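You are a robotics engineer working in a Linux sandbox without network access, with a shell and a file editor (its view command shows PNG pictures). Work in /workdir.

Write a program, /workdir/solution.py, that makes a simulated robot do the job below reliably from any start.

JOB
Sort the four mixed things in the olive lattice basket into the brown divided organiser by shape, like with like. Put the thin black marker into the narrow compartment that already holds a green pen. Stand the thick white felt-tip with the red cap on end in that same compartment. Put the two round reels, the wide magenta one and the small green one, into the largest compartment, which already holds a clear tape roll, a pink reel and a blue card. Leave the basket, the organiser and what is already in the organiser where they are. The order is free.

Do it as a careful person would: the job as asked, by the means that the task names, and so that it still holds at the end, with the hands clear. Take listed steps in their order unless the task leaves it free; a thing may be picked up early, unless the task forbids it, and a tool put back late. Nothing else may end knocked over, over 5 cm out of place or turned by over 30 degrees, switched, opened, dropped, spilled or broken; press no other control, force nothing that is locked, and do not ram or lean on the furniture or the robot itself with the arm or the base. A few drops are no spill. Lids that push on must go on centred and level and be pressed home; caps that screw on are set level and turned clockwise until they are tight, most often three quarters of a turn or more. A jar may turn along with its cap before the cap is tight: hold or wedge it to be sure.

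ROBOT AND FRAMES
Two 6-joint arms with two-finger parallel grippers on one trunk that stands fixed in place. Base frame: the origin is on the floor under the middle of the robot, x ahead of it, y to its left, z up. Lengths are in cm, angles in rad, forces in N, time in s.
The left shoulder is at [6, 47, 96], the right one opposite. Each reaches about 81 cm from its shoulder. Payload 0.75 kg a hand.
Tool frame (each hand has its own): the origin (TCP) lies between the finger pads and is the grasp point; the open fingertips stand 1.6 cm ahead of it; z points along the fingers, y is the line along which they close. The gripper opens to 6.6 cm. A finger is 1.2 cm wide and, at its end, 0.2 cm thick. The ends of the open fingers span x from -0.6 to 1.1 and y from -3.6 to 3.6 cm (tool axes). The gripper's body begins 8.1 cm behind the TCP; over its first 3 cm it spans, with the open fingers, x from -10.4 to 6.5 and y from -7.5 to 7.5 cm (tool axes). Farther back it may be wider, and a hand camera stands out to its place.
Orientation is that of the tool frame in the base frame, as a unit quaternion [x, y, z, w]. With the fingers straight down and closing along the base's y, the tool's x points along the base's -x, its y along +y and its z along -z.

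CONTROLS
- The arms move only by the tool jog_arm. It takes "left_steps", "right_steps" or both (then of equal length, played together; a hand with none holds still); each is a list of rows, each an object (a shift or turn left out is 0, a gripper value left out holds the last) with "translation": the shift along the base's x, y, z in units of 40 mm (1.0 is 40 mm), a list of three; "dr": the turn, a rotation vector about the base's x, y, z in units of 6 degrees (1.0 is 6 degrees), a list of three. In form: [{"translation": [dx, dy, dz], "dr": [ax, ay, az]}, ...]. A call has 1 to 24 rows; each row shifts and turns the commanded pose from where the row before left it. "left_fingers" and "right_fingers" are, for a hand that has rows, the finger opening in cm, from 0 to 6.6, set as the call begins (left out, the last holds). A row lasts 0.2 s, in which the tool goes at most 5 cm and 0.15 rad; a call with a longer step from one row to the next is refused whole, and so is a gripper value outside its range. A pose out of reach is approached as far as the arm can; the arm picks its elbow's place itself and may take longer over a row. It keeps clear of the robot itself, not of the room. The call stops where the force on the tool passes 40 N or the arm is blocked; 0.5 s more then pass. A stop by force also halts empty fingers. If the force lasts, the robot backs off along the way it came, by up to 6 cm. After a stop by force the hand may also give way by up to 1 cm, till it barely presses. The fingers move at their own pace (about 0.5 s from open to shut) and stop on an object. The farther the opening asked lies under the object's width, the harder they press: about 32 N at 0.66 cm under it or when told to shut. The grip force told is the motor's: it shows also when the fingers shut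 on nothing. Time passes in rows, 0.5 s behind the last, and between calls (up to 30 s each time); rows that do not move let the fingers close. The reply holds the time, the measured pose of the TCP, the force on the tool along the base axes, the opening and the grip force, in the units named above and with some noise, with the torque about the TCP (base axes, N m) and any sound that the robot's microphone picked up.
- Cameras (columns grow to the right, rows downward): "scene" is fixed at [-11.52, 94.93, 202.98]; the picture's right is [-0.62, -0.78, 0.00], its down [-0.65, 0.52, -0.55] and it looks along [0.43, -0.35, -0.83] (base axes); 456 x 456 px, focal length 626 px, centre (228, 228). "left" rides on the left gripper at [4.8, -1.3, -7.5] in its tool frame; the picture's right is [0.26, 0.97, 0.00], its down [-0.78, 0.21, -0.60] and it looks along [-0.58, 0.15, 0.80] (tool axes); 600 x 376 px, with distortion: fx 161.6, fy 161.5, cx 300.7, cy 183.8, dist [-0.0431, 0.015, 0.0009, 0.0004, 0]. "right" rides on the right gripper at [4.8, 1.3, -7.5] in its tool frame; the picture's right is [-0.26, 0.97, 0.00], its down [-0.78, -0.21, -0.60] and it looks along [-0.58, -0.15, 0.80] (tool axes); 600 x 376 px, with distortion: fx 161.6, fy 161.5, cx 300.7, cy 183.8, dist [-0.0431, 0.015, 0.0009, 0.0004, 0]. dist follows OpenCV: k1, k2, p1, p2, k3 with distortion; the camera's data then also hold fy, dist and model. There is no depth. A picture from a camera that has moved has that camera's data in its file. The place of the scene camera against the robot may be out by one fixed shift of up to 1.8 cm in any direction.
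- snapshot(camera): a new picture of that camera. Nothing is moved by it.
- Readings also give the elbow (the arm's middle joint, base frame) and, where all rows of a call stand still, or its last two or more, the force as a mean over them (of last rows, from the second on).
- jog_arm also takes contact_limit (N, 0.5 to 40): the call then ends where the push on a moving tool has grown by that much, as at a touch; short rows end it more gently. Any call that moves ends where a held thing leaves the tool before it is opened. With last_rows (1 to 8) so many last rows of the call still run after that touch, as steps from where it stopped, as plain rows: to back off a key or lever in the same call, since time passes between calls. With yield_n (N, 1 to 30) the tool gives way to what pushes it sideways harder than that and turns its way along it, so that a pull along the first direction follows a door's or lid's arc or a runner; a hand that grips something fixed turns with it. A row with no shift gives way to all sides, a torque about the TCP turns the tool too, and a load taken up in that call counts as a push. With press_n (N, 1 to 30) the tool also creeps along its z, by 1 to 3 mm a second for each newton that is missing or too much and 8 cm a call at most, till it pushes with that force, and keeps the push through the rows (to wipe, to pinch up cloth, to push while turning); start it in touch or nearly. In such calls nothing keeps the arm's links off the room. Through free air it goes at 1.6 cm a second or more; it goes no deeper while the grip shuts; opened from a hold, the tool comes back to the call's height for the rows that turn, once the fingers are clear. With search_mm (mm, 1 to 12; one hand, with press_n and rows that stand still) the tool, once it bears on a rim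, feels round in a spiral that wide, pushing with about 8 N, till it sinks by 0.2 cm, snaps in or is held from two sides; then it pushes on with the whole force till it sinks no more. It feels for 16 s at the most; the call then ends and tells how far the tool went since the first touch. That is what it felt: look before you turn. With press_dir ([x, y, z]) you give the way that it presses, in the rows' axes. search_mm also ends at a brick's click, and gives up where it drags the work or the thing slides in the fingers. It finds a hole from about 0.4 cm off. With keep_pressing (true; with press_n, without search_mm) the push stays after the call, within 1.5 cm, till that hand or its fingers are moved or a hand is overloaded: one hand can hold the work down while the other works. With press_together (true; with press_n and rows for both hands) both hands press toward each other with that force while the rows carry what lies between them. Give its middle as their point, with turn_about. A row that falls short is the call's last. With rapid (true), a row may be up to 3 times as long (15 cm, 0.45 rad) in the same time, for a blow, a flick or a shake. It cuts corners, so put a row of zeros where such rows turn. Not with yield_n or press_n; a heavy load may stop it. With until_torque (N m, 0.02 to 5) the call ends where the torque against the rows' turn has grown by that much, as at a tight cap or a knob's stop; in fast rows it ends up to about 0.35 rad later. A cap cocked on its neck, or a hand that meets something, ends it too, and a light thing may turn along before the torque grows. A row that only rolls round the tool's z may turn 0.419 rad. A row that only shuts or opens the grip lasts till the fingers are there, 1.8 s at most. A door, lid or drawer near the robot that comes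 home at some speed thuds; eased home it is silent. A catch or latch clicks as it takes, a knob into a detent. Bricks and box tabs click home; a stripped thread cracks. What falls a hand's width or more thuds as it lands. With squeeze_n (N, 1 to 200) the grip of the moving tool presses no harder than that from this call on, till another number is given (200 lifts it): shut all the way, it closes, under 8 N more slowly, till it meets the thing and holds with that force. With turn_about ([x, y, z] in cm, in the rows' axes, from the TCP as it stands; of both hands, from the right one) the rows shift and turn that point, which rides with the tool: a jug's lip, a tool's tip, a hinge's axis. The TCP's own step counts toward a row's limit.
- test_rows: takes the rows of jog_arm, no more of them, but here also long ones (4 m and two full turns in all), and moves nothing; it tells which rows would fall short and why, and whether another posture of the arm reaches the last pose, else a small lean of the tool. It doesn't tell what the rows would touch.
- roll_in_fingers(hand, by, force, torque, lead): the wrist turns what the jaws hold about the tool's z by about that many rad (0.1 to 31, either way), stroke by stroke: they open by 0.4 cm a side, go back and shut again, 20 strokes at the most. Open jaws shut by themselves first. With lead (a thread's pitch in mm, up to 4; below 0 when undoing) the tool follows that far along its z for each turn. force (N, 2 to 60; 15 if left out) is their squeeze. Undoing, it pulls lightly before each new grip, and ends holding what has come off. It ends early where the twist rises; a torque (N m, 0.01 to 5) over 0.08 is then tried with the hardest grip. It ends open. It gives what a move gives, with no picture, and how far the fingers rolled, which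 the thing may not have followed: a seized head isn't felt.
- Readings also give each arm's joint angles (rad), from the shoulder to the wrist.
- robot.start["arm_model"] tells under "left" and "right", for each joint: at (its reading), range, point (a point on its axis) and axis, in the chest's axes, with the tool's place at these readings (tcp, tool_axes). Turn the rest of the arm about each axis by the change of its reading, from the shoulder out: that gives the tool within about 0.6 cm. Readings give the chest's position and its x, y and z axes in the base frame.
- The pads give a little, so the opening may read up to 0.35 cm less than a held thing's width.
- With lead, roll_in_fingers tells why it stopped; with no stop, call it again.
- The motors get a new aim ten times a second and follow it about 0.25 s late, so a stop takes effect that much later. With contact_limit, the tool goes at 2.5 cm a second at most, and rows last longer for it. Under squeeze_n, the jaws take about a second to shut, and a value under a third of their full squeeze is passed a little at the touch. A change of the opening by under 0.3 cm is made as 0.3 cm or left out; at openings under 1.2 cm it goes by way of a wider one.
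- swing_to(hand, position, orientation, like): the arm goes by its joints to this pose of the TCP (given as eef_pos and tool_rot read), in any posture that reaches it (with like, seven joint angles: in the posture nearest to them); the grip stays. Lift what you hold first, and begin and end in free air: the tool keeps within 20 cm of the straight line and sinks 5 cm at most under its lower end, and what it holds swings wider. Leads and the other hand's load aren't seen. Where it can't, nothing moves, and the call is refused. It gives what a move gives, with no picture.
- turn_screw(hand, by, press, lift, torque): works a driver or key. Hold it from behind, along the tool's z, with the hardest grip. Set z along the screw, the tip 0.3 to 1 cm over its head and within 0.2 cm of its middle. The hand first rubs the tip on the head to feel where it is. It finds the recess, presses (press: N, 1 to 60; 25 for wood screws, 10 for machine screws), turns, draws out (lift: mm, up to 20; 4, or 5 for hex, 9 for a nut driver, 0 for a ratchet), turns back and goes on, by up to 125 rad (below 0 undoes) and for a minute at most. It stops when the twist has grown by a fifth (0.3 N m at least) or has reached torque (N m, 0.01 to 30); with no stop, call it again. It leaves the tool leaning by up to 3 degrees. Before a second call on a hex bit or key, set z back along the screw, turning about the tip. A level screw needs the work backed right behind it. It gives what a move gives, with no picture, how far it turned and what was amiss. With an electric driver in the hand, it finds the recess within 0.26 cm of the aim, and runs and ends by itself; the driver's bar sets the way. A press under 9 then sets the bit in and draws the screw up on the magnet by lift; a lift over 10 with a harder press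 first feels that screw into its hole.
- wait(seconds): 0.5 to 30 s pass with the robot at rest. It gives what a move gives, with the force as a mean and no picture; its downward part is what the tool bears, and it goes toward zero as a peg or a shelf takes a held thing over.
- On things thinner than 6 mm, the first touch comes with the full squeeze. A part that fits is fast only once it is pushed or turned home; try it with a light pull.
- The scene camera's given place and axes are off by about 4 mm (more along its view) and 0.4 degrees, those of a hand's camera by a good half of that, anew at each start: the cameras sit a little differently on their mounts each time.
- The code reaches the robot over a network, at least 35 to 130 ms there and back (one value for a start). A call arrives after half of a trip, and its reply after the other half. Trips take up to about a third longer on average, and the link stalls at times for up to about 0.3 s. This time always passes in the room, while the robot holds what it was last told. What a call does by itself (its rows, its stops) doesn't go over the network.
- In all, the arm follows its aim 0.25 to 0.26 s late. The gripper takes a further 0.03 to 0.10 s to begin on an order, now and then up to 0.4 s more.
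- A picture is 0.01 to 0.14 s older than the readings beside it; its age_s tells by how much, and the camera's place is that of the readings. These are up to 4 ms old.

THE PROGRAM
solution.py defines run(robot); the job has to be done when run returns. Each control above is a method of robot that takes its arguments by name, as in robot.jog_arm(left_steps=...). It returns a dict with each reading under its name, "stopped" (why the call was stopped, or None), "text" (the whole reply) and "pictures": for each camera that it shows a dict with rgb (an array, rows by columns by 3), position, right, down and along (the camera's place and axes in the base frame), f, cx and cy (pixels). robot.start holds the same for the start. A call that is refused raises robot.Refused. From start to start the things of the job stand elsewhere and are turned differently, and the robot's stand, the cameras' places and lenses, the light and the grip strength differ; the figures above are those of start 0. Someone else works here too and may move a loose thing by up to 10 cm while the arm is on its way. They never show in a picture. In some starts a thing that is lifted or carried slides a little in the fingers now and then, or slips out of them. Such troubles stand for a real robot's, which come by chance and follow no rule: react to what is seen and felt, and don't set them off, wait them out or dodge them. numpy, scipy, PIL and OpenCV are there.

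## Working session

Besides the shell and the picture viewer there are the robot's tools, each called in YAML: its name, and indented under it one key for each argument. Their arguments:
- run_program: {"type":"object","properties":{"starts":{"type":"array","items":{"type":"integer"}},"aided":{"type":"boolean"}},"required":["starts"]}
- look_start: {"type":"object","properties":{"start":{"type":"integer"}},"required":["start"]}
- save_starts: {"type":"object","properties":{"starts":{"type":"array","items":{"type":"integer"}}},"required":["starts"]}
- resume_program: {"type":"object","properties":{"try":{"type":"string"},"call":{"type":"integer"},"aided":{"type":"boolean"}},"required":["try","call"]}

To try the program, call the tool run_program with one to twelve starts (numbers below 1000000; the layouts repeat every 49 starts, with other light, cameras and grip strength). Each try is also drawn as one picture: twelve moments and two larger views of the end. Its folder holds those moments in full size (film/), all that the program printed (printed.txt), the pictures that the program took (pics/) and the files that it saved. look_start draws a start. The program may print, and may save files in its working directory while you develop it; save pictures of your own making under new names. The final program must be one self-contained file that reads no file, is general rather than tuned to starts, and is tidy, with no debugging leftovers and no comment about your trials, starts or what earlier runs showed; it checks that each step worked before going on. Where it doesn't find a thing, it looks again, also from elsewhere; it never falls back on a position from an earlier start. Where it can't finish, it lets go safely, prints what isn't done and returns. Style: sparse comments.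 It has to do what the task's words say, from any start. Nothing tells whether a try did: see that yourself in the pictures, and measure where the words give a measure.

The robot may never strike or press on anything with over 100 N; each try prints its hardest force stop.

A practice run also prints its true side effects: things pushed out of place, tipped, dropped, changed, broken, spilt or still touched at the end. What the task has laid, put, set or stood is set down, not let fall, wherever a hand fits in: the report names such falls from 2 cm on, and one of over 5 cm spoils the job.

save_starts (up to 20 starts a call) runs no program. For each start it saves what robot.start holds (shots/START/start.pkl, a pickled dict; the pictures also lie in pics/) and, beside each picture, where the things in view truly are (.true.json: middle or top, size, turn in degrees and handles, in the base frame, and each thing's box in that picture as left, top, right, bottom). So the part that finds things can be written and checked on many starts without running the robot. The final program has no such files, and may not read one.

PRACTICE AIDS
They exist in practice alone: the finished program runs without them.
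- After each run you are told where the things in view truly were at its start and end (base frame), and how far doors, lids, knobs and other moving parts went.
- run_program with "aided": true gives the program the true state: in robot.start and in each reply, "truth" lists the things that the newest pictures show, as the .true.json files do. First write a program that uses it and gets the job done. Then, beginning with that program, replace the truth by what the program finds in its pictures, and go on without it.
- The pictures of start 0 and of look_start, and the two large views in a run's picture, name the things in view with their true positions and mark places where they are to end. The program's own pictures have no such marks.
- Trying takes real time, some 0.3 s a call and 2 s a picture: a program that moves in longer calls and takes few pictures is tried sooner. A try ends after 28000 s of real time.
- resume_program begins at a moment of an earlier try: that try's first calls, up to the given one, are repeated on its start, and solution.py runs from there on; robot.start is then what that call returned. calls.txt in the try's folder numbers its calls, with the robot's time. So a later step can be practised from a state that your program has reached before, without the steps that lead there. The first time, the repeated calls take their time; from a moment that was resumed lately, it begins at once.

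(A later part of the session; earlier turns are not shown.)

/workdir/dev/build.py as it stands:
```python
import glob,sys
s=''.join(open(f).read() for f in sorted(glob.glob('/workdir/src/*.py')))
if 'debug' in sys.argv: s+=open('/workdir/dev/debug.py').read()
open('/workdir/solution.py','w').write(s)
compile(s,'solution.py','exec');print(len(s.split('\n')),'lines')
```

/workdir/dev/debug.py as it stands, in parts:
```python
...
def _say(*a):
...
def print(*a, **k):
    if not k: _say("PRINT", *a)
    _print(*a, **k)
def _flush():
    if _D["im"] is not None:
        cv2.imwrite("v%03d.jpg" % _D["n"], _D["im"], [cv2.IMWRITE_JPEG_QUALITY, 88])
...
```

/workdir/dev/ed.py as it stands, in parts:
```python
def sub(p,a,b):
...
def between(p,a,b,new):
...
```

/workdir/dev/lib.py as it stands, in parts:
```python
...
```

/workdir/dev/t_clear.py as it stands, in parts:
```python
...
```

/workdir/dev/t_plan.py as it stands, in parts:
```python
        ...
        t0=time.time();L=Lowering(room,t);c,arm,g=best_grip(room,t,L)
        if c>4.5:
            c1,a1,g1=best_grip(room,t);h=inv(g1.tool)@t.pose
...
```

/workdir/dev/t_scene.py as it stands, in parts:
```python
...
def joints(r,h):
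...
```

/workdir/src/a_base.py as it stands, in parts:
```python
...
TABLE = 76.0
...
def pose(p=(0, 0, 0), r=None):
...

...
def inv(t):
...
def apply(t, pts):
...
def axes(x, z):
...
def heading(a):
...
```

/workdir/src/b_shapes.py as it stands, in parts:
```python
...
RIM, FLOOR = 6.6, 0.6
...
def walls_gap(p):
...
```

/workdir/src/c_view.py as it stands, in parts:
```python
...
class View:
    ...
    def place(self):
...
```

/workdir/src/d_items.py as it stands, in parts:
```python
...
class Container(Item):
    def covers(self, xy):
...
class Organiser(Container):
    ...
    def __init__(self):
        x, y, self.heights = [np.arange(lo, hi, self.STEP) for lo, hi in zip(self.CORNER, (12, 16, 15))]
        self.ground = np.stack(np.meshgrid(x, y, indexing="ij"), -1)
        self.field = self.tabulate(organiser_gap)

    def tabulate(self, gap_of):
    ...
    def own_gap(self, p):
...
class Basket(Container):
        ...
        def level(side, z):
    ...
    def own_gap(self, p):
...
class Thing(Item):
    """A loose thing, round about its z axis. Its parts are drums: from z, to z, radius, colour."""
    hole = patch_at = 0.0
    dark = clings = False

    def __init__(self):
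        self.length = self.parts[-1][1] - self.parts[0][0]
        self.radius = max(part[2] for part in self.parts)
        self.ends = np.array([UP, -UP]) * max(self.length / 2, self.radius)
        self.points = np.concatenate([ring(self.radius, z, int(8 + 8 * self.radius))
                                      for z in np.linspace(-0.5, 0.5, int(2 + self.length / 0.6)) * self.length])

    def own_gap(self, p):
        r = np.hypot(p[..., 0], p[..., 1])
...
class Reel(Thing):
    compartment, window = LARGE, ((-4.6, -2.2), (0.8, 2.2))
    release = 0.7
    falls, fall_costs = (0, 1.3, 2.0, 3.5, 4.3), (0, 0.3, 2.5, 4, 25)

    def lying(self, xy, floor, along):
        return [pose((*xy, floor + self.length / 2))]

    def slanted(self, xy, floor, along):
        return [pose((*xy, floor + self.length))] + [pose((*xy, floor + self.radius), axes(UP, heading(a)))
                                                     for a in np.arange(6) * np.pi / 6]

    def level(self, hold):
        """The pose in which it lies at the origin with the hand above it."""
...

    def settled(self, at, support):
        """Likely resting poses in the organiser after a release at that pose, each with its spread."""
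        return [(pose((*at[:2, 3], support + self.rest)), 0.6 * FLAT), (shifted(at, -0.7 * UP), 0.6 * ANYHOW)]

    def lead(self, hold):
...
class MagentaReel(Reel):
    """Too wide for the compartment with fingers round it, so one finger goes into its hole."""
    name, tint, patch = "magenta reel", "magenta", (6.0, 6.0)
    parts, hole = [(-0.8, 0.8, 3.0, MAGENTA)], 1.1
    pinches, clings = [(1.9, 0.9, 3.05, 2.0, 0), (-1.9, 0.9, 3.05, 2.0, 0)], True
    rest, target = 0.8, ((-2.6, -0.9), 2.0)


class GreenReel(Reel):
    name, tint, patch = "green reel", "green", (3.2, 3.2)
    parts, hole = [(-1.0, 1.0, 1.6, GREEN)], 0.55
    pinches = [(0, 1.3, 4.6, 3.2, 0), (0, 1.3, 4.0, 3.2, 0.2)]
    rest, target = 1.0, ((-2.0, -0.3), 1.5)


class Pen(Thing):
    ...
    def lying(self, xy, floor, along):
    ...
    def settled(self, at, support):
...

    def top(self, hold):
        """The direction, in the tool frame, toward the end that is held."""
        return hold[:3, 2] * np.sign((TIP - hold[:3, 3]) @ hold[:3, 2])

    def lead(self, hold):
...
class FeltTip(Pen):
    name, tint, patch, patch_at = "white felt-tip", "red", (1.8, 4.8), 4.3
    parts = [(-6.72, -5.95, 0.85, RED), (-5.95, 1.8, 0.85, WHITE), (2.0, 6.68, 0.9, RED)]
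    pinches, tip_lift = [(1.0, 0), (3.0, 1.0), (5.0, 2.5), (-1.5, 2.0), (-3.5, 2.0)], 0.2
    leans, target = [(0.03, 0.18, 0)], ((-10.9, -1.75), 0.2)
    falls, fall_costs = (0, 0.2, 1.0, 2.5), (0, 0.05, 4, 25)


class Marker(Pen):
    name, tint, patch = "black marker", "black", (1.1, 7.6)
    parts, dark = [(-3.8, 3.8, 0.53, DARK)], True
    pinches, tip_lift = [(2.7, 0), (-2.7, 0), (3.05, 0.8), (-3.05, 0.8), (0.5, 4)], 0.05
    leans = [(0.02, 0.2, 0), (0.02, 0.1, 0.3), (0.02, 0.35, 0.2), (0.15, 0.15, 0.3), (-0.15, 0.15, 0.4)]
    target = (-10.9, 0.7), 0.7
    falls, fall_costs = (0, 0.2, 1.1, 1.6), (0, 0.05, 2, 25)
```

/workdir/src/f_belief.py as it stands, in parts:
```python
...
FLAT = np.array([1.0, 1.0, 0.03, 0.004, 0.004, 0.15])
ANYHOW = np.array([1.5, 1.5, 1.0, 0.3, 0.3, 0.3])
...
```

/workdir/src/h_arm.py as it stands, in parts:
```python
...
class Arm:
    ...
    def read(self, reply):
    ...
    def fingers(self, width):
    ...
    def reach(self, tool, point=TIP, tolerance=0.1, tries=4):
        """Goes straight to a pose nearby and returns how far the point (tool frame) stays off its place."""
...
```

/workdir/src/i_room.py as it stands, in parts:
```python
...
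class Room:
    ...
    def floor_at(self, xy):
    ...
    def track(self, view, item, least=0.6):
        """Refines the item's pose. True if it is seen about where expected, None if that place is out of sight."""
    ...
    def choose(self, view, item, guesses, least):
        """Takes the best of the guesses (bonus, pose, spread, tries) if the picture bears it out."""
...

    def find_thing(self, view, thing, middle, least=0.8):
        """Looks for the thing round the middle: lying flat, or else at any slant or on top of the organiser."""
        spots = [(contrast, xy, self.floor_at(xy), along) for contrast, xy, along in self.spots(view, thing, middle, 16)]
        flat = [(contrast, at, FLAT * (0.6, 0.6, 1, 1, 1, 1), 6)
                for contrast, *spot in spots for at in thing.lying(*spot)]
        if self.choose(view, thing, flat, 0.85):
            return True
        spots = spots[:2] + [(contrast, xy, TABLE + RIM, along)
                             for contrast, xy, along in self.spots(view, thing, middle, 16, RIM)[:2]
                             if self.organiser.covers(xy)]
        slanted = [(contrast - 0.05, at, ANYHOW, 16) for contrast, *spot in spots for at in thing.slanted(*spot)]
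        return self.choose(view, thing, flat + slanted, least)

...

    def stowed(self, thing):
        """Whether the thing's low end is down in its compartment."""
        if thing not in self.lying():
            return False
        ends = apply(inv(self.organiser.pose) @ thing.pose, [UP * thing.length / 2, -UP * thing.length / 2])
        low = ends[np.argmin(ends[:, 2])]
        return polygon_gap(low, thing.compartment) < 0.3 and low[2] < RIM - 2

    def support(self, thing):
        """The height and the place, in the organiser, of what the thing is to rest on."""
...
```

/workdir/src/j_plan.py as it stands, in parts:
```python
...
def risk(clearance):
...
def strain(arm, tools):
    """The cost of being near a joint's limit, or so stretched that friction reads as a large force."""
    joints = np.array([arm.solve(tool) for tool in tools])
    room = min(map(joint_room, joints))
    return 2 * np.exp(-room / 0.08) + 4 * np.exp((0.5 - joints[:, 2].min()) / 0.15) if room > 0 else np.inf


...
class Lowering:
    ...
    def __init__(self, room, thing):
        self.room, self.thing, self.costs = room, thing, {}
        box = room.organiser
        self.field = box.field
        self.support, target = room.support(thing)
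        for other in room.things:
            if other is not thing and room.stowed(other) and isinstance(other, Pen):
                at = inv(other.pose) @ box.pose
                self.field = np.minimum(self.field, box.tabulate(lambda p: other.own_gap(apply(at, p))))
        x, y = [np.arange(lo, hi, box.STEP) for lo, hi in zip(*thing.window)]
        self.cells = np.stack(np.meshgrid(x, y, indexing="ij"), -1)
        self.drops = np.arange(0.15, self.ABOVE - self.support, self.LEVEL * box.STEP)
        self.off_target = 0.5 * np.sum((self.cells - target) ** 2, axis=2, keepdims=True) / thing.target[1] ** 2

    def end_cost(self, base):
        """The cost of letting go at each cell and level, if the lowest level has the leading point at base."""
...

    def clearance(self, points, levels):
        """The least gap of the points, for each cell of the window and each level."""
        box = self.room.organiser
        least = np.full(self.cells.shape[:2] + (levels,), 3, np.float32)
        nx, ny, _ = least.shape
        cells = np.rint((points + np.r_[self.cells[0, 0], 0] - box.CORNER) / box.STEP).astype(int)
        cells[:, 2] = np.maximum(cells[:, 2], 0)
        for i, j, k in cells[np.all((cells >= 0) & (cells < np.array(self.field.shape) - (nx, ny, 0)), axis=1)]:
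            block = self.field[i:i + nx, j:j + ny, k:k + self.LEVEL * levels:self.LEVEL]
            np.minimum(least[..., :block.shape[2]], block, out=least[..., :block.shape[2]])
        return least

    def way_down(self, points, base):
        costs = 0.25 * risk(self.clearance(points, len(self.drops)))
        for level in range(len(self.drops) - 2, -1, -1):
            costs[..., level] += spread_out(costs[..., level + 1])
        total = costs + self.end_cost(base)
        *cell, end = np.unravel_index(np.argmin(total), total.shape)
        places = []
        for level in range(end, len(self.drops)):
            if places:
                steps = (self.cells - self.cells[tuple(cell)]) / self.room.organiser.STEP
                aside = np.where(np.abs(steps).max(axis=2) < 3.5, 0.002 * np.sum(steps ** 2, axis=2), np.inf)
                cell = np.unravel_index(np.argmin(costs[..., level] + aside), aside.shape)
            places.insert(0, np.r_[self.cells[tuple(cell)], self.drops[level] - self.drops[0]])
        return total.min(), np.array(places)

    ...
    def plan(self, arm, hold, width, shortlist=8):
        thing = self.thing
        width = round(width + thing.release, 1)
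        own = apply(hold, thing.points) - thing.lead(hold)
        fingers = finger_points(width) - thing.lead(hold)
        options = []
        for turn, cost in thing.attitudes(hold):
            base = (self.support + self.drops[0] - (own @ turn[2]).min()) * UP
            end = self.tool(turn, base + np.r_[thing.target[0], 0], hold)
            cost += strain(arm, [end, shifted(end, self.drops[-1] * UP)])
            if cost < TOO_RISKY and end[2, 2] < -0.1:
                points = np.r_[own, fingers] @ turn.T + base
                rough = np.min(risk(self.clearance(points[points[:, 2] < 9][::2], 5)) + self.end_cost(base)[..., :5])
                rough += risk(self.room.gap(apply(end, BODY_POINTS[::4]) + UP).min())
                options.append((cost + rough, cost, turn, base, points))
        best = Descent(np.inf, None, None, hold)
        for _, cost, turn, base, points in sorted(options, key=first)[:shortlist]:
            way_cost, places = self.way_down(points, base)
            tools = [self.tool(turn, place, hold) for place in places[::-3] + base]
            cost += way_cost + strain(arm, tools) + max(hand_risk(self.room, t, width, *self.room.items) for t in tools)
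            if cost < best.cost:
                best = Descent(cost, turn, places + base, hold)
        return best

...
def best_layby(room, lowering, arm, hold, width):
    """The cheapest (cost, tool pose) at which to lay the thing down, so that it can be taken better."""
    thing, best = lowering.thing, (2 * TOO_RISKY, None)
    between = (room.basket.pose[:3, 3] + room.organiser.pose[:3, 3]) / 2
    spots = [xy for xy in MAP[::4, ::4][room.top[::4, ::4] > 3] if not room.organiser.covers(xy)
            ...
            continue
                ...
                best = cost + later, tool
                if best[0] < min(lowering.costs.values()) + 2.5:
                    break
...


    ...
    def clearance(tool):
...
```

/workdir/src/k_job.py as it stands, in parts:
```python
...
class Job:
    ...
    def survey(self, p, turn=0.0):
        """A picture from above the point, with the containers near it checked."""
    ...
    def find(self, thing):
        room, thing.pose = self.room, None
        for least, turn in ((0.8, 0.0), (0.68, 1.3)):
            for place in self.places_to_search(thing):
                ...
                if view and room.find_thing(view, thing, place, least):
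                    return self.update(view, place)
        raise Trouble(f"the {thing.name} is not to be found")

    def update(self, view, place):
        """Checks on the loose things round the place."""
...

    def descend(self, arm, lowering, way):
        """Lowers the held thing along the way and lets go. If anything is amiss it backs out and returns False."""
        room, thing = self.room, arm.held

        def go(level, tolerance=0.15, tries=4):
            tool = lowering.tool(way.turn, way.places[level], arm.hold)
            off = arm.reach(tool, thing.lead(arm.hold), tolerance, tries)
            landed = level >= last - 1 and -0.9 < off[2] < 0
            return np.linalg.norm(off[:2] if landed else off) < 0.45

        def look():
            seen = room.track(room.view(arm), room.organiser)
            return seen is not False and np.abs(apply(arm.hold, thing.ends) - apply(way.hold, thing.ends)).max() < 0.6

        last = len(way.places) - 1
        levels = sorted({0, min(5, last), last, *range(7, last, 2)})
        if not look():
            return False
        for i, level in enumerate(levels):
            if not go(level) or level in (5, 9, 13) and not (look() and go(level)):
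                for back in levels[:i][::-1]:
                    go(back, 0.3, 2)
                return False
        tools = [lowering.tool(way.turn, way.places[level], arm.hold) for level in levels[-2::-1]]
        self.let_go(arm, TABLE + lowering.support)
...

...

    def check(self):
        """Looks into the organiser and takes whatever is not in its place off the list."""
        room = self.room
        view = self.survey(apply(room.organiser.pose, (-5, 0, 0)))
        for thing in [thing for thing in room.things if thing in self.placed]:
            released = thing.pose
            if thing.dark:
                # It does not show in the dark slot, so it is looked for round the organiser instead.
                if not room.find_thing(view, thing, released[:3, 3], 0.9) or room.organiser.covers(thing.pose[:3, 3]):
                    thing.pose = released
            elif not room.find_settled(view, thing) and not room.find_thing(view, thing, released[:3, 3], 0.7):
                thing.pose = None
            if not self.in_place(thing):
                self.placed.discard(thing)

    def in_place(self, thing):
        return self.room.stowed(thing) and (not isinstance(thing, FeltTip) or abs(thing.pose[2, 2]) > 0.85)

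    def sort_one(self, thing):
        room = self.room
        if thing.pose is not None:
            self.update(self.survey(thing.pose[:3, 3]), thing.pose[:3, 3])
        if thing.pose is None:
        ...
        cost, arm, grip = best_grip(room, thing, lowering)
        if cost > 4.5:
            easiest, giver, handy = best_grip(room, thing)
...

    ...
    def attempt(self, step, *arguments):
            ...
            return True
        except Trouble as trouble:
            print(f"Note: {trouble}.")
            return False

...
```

```bash
cd /workdir && cat dev/ed.py && python - <<'E'
exec(open('dev/ed.py').read())
sub(D,"""        self.field = self.tabulate(organiser_gap)
""","""        self.field, self.ribbon_field = self.tabulate(organiser_gap), self.tabulate(ribbon_gap)
""")
sub(P,"""        self.field = box.field
        self.support, target = room.support(thing)
        for other in room.things:
            if other is not thing and room.stowed(other) and isinstance(other, Pen):
                at = inv(other.pose) @ box.pose
                self.field = np.minimum(self.field, box.tabulate(lambda p: other.own_gap(apply(at, p))))
""","""        field = box.field
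        self.support, target = room.support(thing)
        for other in room.things:
            if other is not thing and room.stowed(other) and isinstance(other, Pen):
                at = inv(other.pose) @ box.pose
                field = np.minimum(field, box.tabulate(lambda p: other.own_gap(apply(at, p))))
        # Gaps for the thing and for the fingers. The ribbon lies loose on the rim and gets the widest berth.
        self.fields = np.minimum(field, box.ribbon_field - 0.1), np.minimum(field - 0.1, box.ribbon_field - 0.35)
""")
between(P,"    def clearance(self, points, levels):","    def way_down(",'''    def clearance(self, parts, levels):
        """The least gap of the thing's and the fingers' points, for each cell of the window and each level."""
        box = self.room.organiser
        least = np.full(self.cells.shape[:2] + (levels,), 3, np.float32)
        nx, ny, _ = least.shape
        for points, field in zip(parts, self.fields):
            cells = np.rint((points + np.r_[self.cells[0, 0], 0] - box.CORNER) / box.STEP).astype(int)
            cells[:, 2] = np.maximum(cells[:, 2], 0)
            for i, j, k in cells[np.all((cells >= 0) & (cells < np.array(field.shape) - (nx, ny, 0)), axis=1)]:
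                block = field[i:i + nx, j:j + ny, k:k + self.LEVEL * levels:self.LEVEL]
                np.minimum(least[..., :block.shape[2]], block, out=least[..., :block.shape[2]])
        return least

''')
sub(P,"""    def way_down(self, points, base):
        costs = 0.25 * risk(self.clearance(points, len(self.drops)))""","""    def way_down(self, parts, base):
        costs = 0.25 * risk(self.clearance(parts, len(self.drops)))""")
sub(P,"""                points = np.r_[own, fingers] @ turn.T + base
                rough = np.min(risk(self.clearance(points[points[:, 2] < 9][::2], 5)) + self.end_cost(base)[..., :5])
""","""                parts = [points @ turn.T + base for points in (own, fingers)]
                low = [points[points[:, 2] < 9][::2] for points in parts]
                rough = np.min(risk(self.clearance(low, 9)) + self.end_cost(base)[..., :9])
""")
sub(P,"options.append((cost + rough, cost, turn, base, points))","options.append((cost + rough, cost, turn, base, parts))")
sub(P,"""        for _, cost, turn, base, points in sorted(options, key=first)[:shortlist]:
            way_cost, places = self.way_down(points, base)""","""        for _, cost, turn, base, parts in sorted(options, key=first)[:shortlist]:
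            way_cost, places = self.way_down(parts, base)""")
sub(P,"""    return 2 * np.exp(-room / 0.08) + 4 * np.exp((0.5 - joints[:, 2].min()) / 0.15) if room > 0 else np.inf""",
"""    stretch = np.interp(joints[:, 2].min(), (0.4, 0.7, 0.85, 1.1), (5, 2.3, 0.6, 0))
    return 2 * np.exp(-room / 0.08) + stretch if room > 0 else np.inf""")
sub(P,"if best[0] < min(lowering.costs.values()) + 2.5:","if best[0] < thing.par + 1.5:")
sub(D,"    falls, fall_costs = (0, 1.3, 2.0, 3.5, 4.3), (0, 0.3, 2.5, 4, 25)","    falls, fall_costs = (0, 1.5, 1.8, 2.2, 3.7, 4.4), (0, 0.15, 0.4, 2.5, 4, 25)")
sub(D,"    rest, target = 0.8, ((-2.6, -0.9), 2.0)","    rest, target, par = 0.8, ((-2.6, -0.9), 2.0), 4.0")
sub(D,"    rest, target = 1.0, ((-2.0, -0.3), 1.5)","    rest, target, par = 1.0, ((-2.0, -0.3), 1.5), 1.0")
sub(D,"    leans, target = [(0.03, 0.18, 0)], ((-10.9, -1.75), 0.2)","    leans, target, par = [(0.03, 0.18, 0)], ((-10.9, -1.75), 0.2), 4.2")
sub(D,"    target = (-10.9, 0.7), 0.7","    target, par = ((-10.9, 0.7), 0.7), 2.0")
sub(J,"if cost > 4.5:","if cost > thing.par + 2.5:")
s=open('dev/t_plan.py').read().replace("if c>4.5:","if c>t.par+2.5:");open('dev/t_plan.py','w').write(s)
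E
(python dev/t_plan.py 0 1 4 5 2 > /tmp/p1.txt &  python dev/t_plan.py 23 28 9 16 8 > /tmp/p2.txt; wait); cat /tmp/p1.txt /tmp/p2.txt
```

```text
def sub(p,a,b):
    s=open(p).read(); assert s.count(a)==1,(p,a,s.count(a)); open(p,'w').write(s.replace(a,b))
def between(p,a,b,new):
    s=open(p).read(); i=s.index(a); j=s.index(b,i) if b else len(s); open(p,'w').write(s[:i]+new+s[j:])
A,B,C,D,K,F,G,H,R,P,J=['/workdir/src/'+n+'.py' for n in 'a_base b_shapes c_view d_items e_kin f_belief g_search h_arm i_room j_plan k_job'.split()]
0 mag l pick 1.2 lean  0 body 5.1 | pl 3.0 tilt 23 own 0.48/0.29/0.58 fing 0.70/0.43/0.36 body 1.1 drop 1.7 q3 1.75 1.16 [-1.6  -0.55] 9s
0 gre l pick 0.3 lean 14 body 3.5 | pl 0.7 tilt 23 own 1.39/1.18/1.68 fing 0.77/0.57/0.41 body 2.3 drop 1.4 q3 1.86 1.07 [-1.   -0.85] 4s
0 red l pick 0.0 lean 22 body 2.1 | pl 4.1 tilt 63 own 1.04/0.21/0.18 fing 3.00/1.53/0.96 body 4.6 drop 0.2 q3 1.52 1.93 [-10.8   -1.75] 2s
0 bla l pick 0.3 lean 22 body 2.6 | pl 1.1 tilt 56 own 0.99/0.31/0.52 fing 0.84/1.47/0.31 body 4.0 drop 0.1 q3 1.48 1.90 [-10.8   0.8] 1s
1 mag r pick 1.3 lean  0 body 5.1 | pl 2.1 tilt 11 own 0.45/0.28/0.41 fing 0.64/0.45/0.78 body 3.5 drop 1.6 q3 1.26 1.44 [-1.6  -0.55] 14s
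1 gre r pick 0.3 lean 14 body 4.7 | pl 0.4 tilt 11 own 1.34/1.28/2.40 fing 0.84/0.57/0.59 body 4.0 drop 1.1 q3 1.32 1.42 [-1.9   0.05] 3s
1 red r pick 0.2 lean 30 body 1.3 | pl 4.0 tilt 54 own 1.06/0.16/0.17 fing 3.04/1.41/0.97 body 5.3 drop 0.2 q3 1.10 1.77 [-10.8   -1.75] 1s
1 bla r pick 2.8 lean 30 body 2.0 | pl 0.9 tilt 48 own 0.99/0.46/0.39 fing 0.84/1.61/0.49 body 4.2 drop 0.1 q3 0.84 1.65 [-10.95   0.8 ] 1s
4 mag l pick 1.3 lean  0 body 5.1 | pl 2.1 tilt 11 own 0.45/0.28/0.41 fing 0.64/0.45/0.78 body 3.5 drop 1.6 q3 1.92 1.32 [-1.6  -0.55] 13s
4 gre l pick 0.1 lean  0 body 5.1 | pl 0.3 tilt  0 own 1.74/1.50/2.38 fing 0.86/0.68/0.67 body 4.2 drop 1.5 q3 1.95 1.15 [-1.15 -0.25] 1s
4 red l pick 0.1 lean 22 body 2.1 | pl 4.0 tilt 61 own 1.06/0.16/0.17 fing 2.53/1.33/0.98 body 2.5 drop 0.2 q3 1.52 1.86 [-10.8   -1.75] 2s
4 bla l pick 0.4 lean 22 body 2.6 | pl 1.1 tilt 56 own 0.99/0.31/0.52 fing 0.84/1.47/0.31 body 2.4 drop 0.1 q3 1.48 2.03 [-10.8   0.8] 1s
5 mag l pick 1.2 lean 14 body 4.1 | pl 2.9 tilt 11 own 0.36/0.36/0.08 fing 0.51/0.19/0.84 body 2.3 drop 1.6 q3 1.80 1.56 [-2.35 -1.  ] 13s
5 gre l pick 0.1 lean  0 body 5.1 | pl 0.4 tilt  0 own 0.94/1.63/2.19 fing 0.85/0.68/0.67 body 3.8 drop 1.5 q3 1.96 1.40 [-2.35 -0.4 ] 2s
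5 red l pick 0.1 lean 30 body 1.3 | pl 4.9 tilt 51 own 0.96/0.23/0.15 fing 2.56/1.01/1.04 body 1.7 drop 0.2 q3 1.46 1.04 [-10.8   -1.75] 2s
5 bla l pick 0.7 lean 22 body 2.6 | pl 1.4 tilt 58 own 1.16/0.52/0.35 fing 0.97/1.73/0.39 body 1.2 drop 0.6 q3 1.48 1.12 [-10.95   0.8 ] 1s
2 mag direct 11.3 relay left 1.3+4.9 (array([35.  ,  3.  , 77.05]), array([0., 0., 1.])) 14s
2 mag r pick 1.8 lean  0 body 1.5 | pl 3.8 tilt 23 own 0.39/0.25/0.59 fing 0.70/0.42/0.36 body 1.1 drop 1.7 q3 0.98 1.27 [-1.6  -0.55] 14s
2 gre direct 11.8 relay left 0.5+1.9 (array([35.  ,  5.  , 77.25]), array([-0., -0.,  1.])) 18s
2 gre r pick 0.8 lean 14 body 1.2 | pl 0.8 tilt 11 own 0.80/1.55/1.40 fing 0.71/0.49/0.53 body 2.8 drop 1.5 q3 0.99 1.07 [-1.75 -1.15] 19s
2 red direct 25.0 relay left 0.7+4.6 (array([31.  ,  7.  , 77.15]), array([-0.17, -0.98,  0.  ])) 8s
2 red r pick 0.3 lean 15 body 1.0 | pl 4.0 tilt 68 own 1.06/0.16/0.17 fing 1.92/1.28/1.00 body 3.0 drop 0.2 q3 1.17 1.89 [-10.8   -1.75] 8s
2 bla direct 25.0 relay left 1.0+1.3 (array([39.  ,  5.  , 76.78]), array([0.94, 0.34, 0.  ])) 45s
2 bla r pick 0.8 lean 46 body 1.3 | pl 0.5 tilt 36 own 1.16/0.52/0.61 fing 1.36/1.13/0.58 body 2.1 drop 0.1 q3 1.46 1.13 [-10.65   0.65] 45s
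23 mag direct 14.0 relay left 1.2+14.1 (array([61.  , 39.  , 77.05]), array([-0.,  0.,  1.])) 18s
23 mag l pick 1.3 lean  0 body 5.1 | pl 12.8 tilt 34 own 0.70/0.01/0.93 fing 0.51/0.45/0.53 body 1.1 drop 3.5 q3 1.45 0.56 [-1.15  0.35] 18s
23 gre direct 13.7 relay left 0.1+13.7 (array([55.  , 51.  , 77.55]), array([0., 0., 1.])) 21s
23 gre l pick 0.3 lean 14 body 4.7 | pl 13.4 tilt 34 own 2.35/0.91/1.45 fing 0.71/0.52/1.48 body 4.3 drop 2.9 q3 1.68 0.43 [-0.85  0.95] 21s
23 red l pick 0.8 lean 15 body 2.8 | pl 4.6 tilt 73 own 0.94/0.23/0.16 fing 3.60/1.18/0.78 body 3.5 drop 0.2 q3 0.91 1.25 [-10.8   -1.75] 1s
23 bla l pick 0.3 lean 22 body 2.5 | pl 1.4 tilt 69 own 1.00/0.53/0.46 fing 1.60/2.02/0.42 body 2.0 drop 0.5 q3 1.28 1.51 [-10.8   0.8] 1s
28 mag direct 8.7 relay left 1.2+50.0 None 8s
28 mag l pick 1.3 lean  0 body 5.5 | pl 7.1 tilt 34 own 0.52/0.27/0.82 fing 0.68/1.40/0.44 body 1.6 drop 3.5 q3 1.48 0.82 [-1.3   0.05] 8s
28 gre l pick 0.3 lean 14 body 4.7 | pl 2.4 tilt 34 own 1.95/0.69/1.54 fing 0.59/0.35/0.33 body 3.0 drop 1.5 q3 1.70 0.89 [-0.55  0.95] 3s
28 red l pick 0.6 lean 15 body 2.8 | pl 4.5 tilt 73 own 0.94/0.23/0.16 fing 3.60/1.18/0.78 body 1.5 drop 0.2 q3 0.98 1.55 [-10.8   -1.75] 1s
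28 bla l pick 0.8 lean 22 body 2.5 | pl 1.2 tilt 56 own 0.99/0.31/0.52 fing 0.84/1.47/0.31 body 2.2 drop 0.1 q3 1.40 1.20 [-10.8   0.8] 1s
9 mag l pick 1.2 lean  0 body 5.5 | pl 2.0 tilt 11 own 0.46/0.28/0.42 fing 0.64/0.45/0.78 body 3.5 drop 1.6 q3 1.75 1.23 [-1.6  -0.55] 12s
9 gre l pick 0.1 lean  0 body 5.1 | pl 0.4 tilt 11 own 1.03/1.92/2.05 fing 0.88/0.63/0.82 body 3.1 drop 1.3 q3 1.94 1.25 [-1.75 -0.55] 1s
9 red l pick 0.1 lean 30 body 1.3 | pl 4.0 tilt 67 own 1.04/0.20/0.18 fing 2.49/1.00/1.02 body 3.7 drop 0.2 q3 1.46 1.61 [-10.8   -1.75] 2s
9 bla l pick 0.3 lean 22 body 2.6 | pl 1.9 tilt 60 own 1.13/0.51/0.61 fing 1.16/2.23/0.38 body 1.2 drop 0.6 q3 1.26 1.04 [-10.65   0.8 ] 1s
16 mag r pick 1.2 lean 14 body 4.2 | pl 2.9 tilt 11 own 0.37/0.37/0.09 fing 0.51/0.19/0.84 body 2.3 drop 1.6 q3 1.39 1.69 [-2.35 -1.  ] 14s
16 gre r pick 0.3 lean 14 body 4.7 | pl 0.5 tilt  0 own 0.87/1.95/1.72 fing 0.86/0.55/0.53 body 3.8 drop 1.4 q3 1.32 1.55 [-2.35 -0.7 ] 4s
16 red r pick 0.1 lean 30 body 1.3 | pl 5.4 tilt 51 own 0.96/0.23/0.15 fing 2.56/1.01/1.04 body 1.7 drop 0.2 q3 1.24 1.22 [-10.8   -1.75] 1s
16 bla r pick 1.0 lean 22 body 2.5 | pl 1.7 tilt 58 own 1.16/0.52/0.35 fing 0.97/1.73/0.39 body 1.2 drop 0.6 q3 0.95 1.29 [-10.95   0.8 ] 1s
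8 mag direct 7.2 relay left 1.2+4.7 (array([41.  ,  3.  , 77.05]), array([0., 0., 1.])) 10s
8 mag r pick 4.5 lean 29 body 3.5 | pl 2.8 tilt 11 own 0.43/0.25/0.41 fing 0.74/0.50/0.92 body 3.5 drop 1.7 q3 0.96 1.38 [-1.9 -0.7] 10s
8 gre direct 11.0 relay left 0.1+1.6 (array([39.  ,  3.  , 77.25]), array([0., 0., 1.])) 17s
8 gre r pick 0.9 lean 14 body 1.7 | pl 0.4 tilt 11 own 1.34/1.26/2.40 fing 0.84/0.57/0.59 body 4.0 drop 1.1 q3 0.93 1.37 [-1.9   0.05] 18s
8 red l pick 0.1 lean 22 body 2.1 | pl 4.6 tilt 65 own 1.05/0.21/0.16 fing 3.56/1.52/0.95 body 0.9 drop 0.2 q3 1.12 1.46 [-10.8   -1.75] 1s
8 bla l pick 0.3 lean 22 body 2.5 | pl 1.1 tilt 56 own 0.99/0.31/0.52 fing 0.84/1.47/0.31 body 2.2 drop 0.1 q3 1.64 1.29 [-10.8   0.8] 1s
```

```bash
cd /workdir && python - <<'E'
exec(open('dev/ed.py').read())
sub(D,"""    dark = clings = False
""","""    dark = clings = False
    stances = ()
""")
between(D,"""    def settled(self, at, support):
        slid =""","    def top(self","""    def settled(self, at, support):
        return [(at, 0.4 * ANYHOW)]

""")
sub(D,"""    falls, fall_costs = (0, 0.2, 1.0, 2.5), (0, 0.05, 4, 25)
""","""    falls, fall_costs = (0, 0.2, 1.0, 2.5), (0, 0.05, 4, 25)
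    # In the slot it stands in the corner, or has slid to a slant.
    stances = [pose(middle, axes(heading(0), way * np.array(axis))) for way in (1, -1)
               for middle, axis in (((-11.2, -3.0, 7.3), (-0.03, -0.1, 1)), ((-11.0, -0.9, 5.4), (0, -0.79, 0.61)))]
""")
between(R,"    def find_thing(self","    def stowed(self",'''    def stances(self, thing):
        return [(-0.05, self.organiser.pose @ at, 0.4 * ANYHOW, 24) for at in thing.stances]

    def find_thing(self, view, thing, middle, least=0.8):
        """Looks for the thing round the middle: lying flat, or else at any slant or in or on the organiser."""
        def possible(guesses):
            return [guess for guess in guesses
                    if walls_gap(apply(inv(self.organiser.pose) @ guess[1], 0.6 * thing.points)).min() > -0.2]

        spots = [(contrast, xy, self.floor_at(xy), along) for contrast, xy, along in self.spots(view, thing, middle, 16)]
        flat = possible((contrast, at, FLAT * (0.6, 0.6, 1, 1, 1, 1), 6)
                        for contrast, *spot in spots for at in thing.lying(*spot))
        if self.choose(view, thing, flat, 0.85):
            return True
        spots = spots[:2] + [(contrast, xy, TABLE + RIM, along)
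                             for contrast, xy, along in self.spots(view, thing, middle, 16, RIM)[:2]
                             if self.organiser.covers(xy)]
        slanted = possible((contrast - 0.05, at, ANYHOW, 16) for contrast, *spot in spots for at in thing.slanted(*spot))
        return self.choose(view, thing, flat + slanted + self.stances(thing), least)

    def find_settled(self, view, thing):
        """Looks for the thing where it should have come to rest in the organiser."""
        frame = self.organiser.pose
        guesses = [(-0.1 * i, frame @ at, spread, 24)
                   for i, (at, spread) in enumerate(thing.settled(inv(frame) @ thing.pose, self.support(thing)[0]))]
        return self.choose(view, thing, guesses, 0.6) or self.choose(view, thing, self.stances(thing), 0.6)

''')
sub(J,"""        for least, turn in ((0.8, 0.0), (0.68, 1.3)):""","""        for least, turn in ((0.8, 0.0), (0.7, 1.3)):""")
sub(J,"""                    return self.update(view, place)
""","""                    self.update(view, place)
                if thing.pose is not None:
                    return
""")
between(J,"        def look():","        last = len(way.places)","""        def look():
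            room.track(room.view(arm), room.organiser)
            return still_in_hand()

        def still_in_hand():
            return np.abs(apply(arm.hold, thing.ends) - apply(way.hold, thing.ends)).max() < 0.6

""")
between(J,"    def descend(self","        tools = [lowering.tool(way.turn",'''    def descend(self, arm, lowering, way):
        """Lowers the held thing along the way and lets go. If anything is amiss it backs out and returns False."""
        room, thing = self.room, arm.held

        def go(level, tolerance=0.15, tries=4):
            tool = lowering.tool(way.turn, way.places[level], arm.hold)
            off = arm.reach(tool, thing.lead(arm.hold), tolerance, tries)
            landed = level >= last - 1 and -0.9 < off[2] < 0
            return np.linalg.norm(off[:2] if landed else off) < 0.45

        def look(for_organiser=False):
            lost = room.track(room.view(arm), room.organiser) is False and for_organiser
            return not lost and np.abs(apply(arm.hold, thing.ends) - apply(way.hold, thing.ends)).max() < 0.6

        last = len(way.places) - 1
        levels = sorted({0, min(5, last), last, *range(7, last, 2)})
        if not look(for_organiser=True):
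            return False
        for i, level in enumerate(levels):
            if not go(level) or level in (5, 9, 13) and not (look() and go(level)):
                for back in levels[:i][::-1]:
                    go(back, 0.3, 2)
                return False
''')
between(J,"    def check(self):","    def in_place(self",'''    def check(self):
        """Looks into the organiser, from several sides if need be, and strikes off what is not in its place."""
        room = self.room

        def accounted_for(thing, view):
            released = thing.pose
            if not thing.dark:
                return room.find_settled(view, thing) or room.find_thing(view, thing, released[:3, 3], 0.7)
            # It does not show in the dark slot, so it is looked for round the organiser instead.
            if room.find_thing(view, thing, released[:3, 3], 0.9) and room.organiser.covers(thing.pose[:3, 3]):
                thing.pose = released
            return True

        unseen = [thing for thing in room.things if thing in self.placed]
        for spot, turn in (((-5, 0, 0), 0), ((-11, -2, 0), 0.9), ((-2, -1, 0), -0.9)):
            view = self.survey(apply(room.organiser.pose, spot), turn) if unseen else None
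            unseen = [thing for thing in unseen if not (view and accounted_for(thing, view))]
        for thing in unseen:
            thing.pose = None
        self.placed = set(filter(self.in_place, self.placed))

''')
sub(J,"""        except Trouble as trouble:
            print(f"Note: {trouble}.")""","""        except Exception as trouble:
            print(f"Note: {trouble}.")""")
s=open('dev/debug.py').read()
s=s.replace("""    if not k: _say("PRINT", *a)
""","""    if not k: _say("PRINT", *a)
    import sys
    if not k and sys.exc_info()[0] and not isinstance(sys.exc_info()[1], Trouble): _say(_tb.format_exc())
""")
open('dev/debug.py','w').write(s)
E
python dev/build.py debug
```

```text
1987 lines
```

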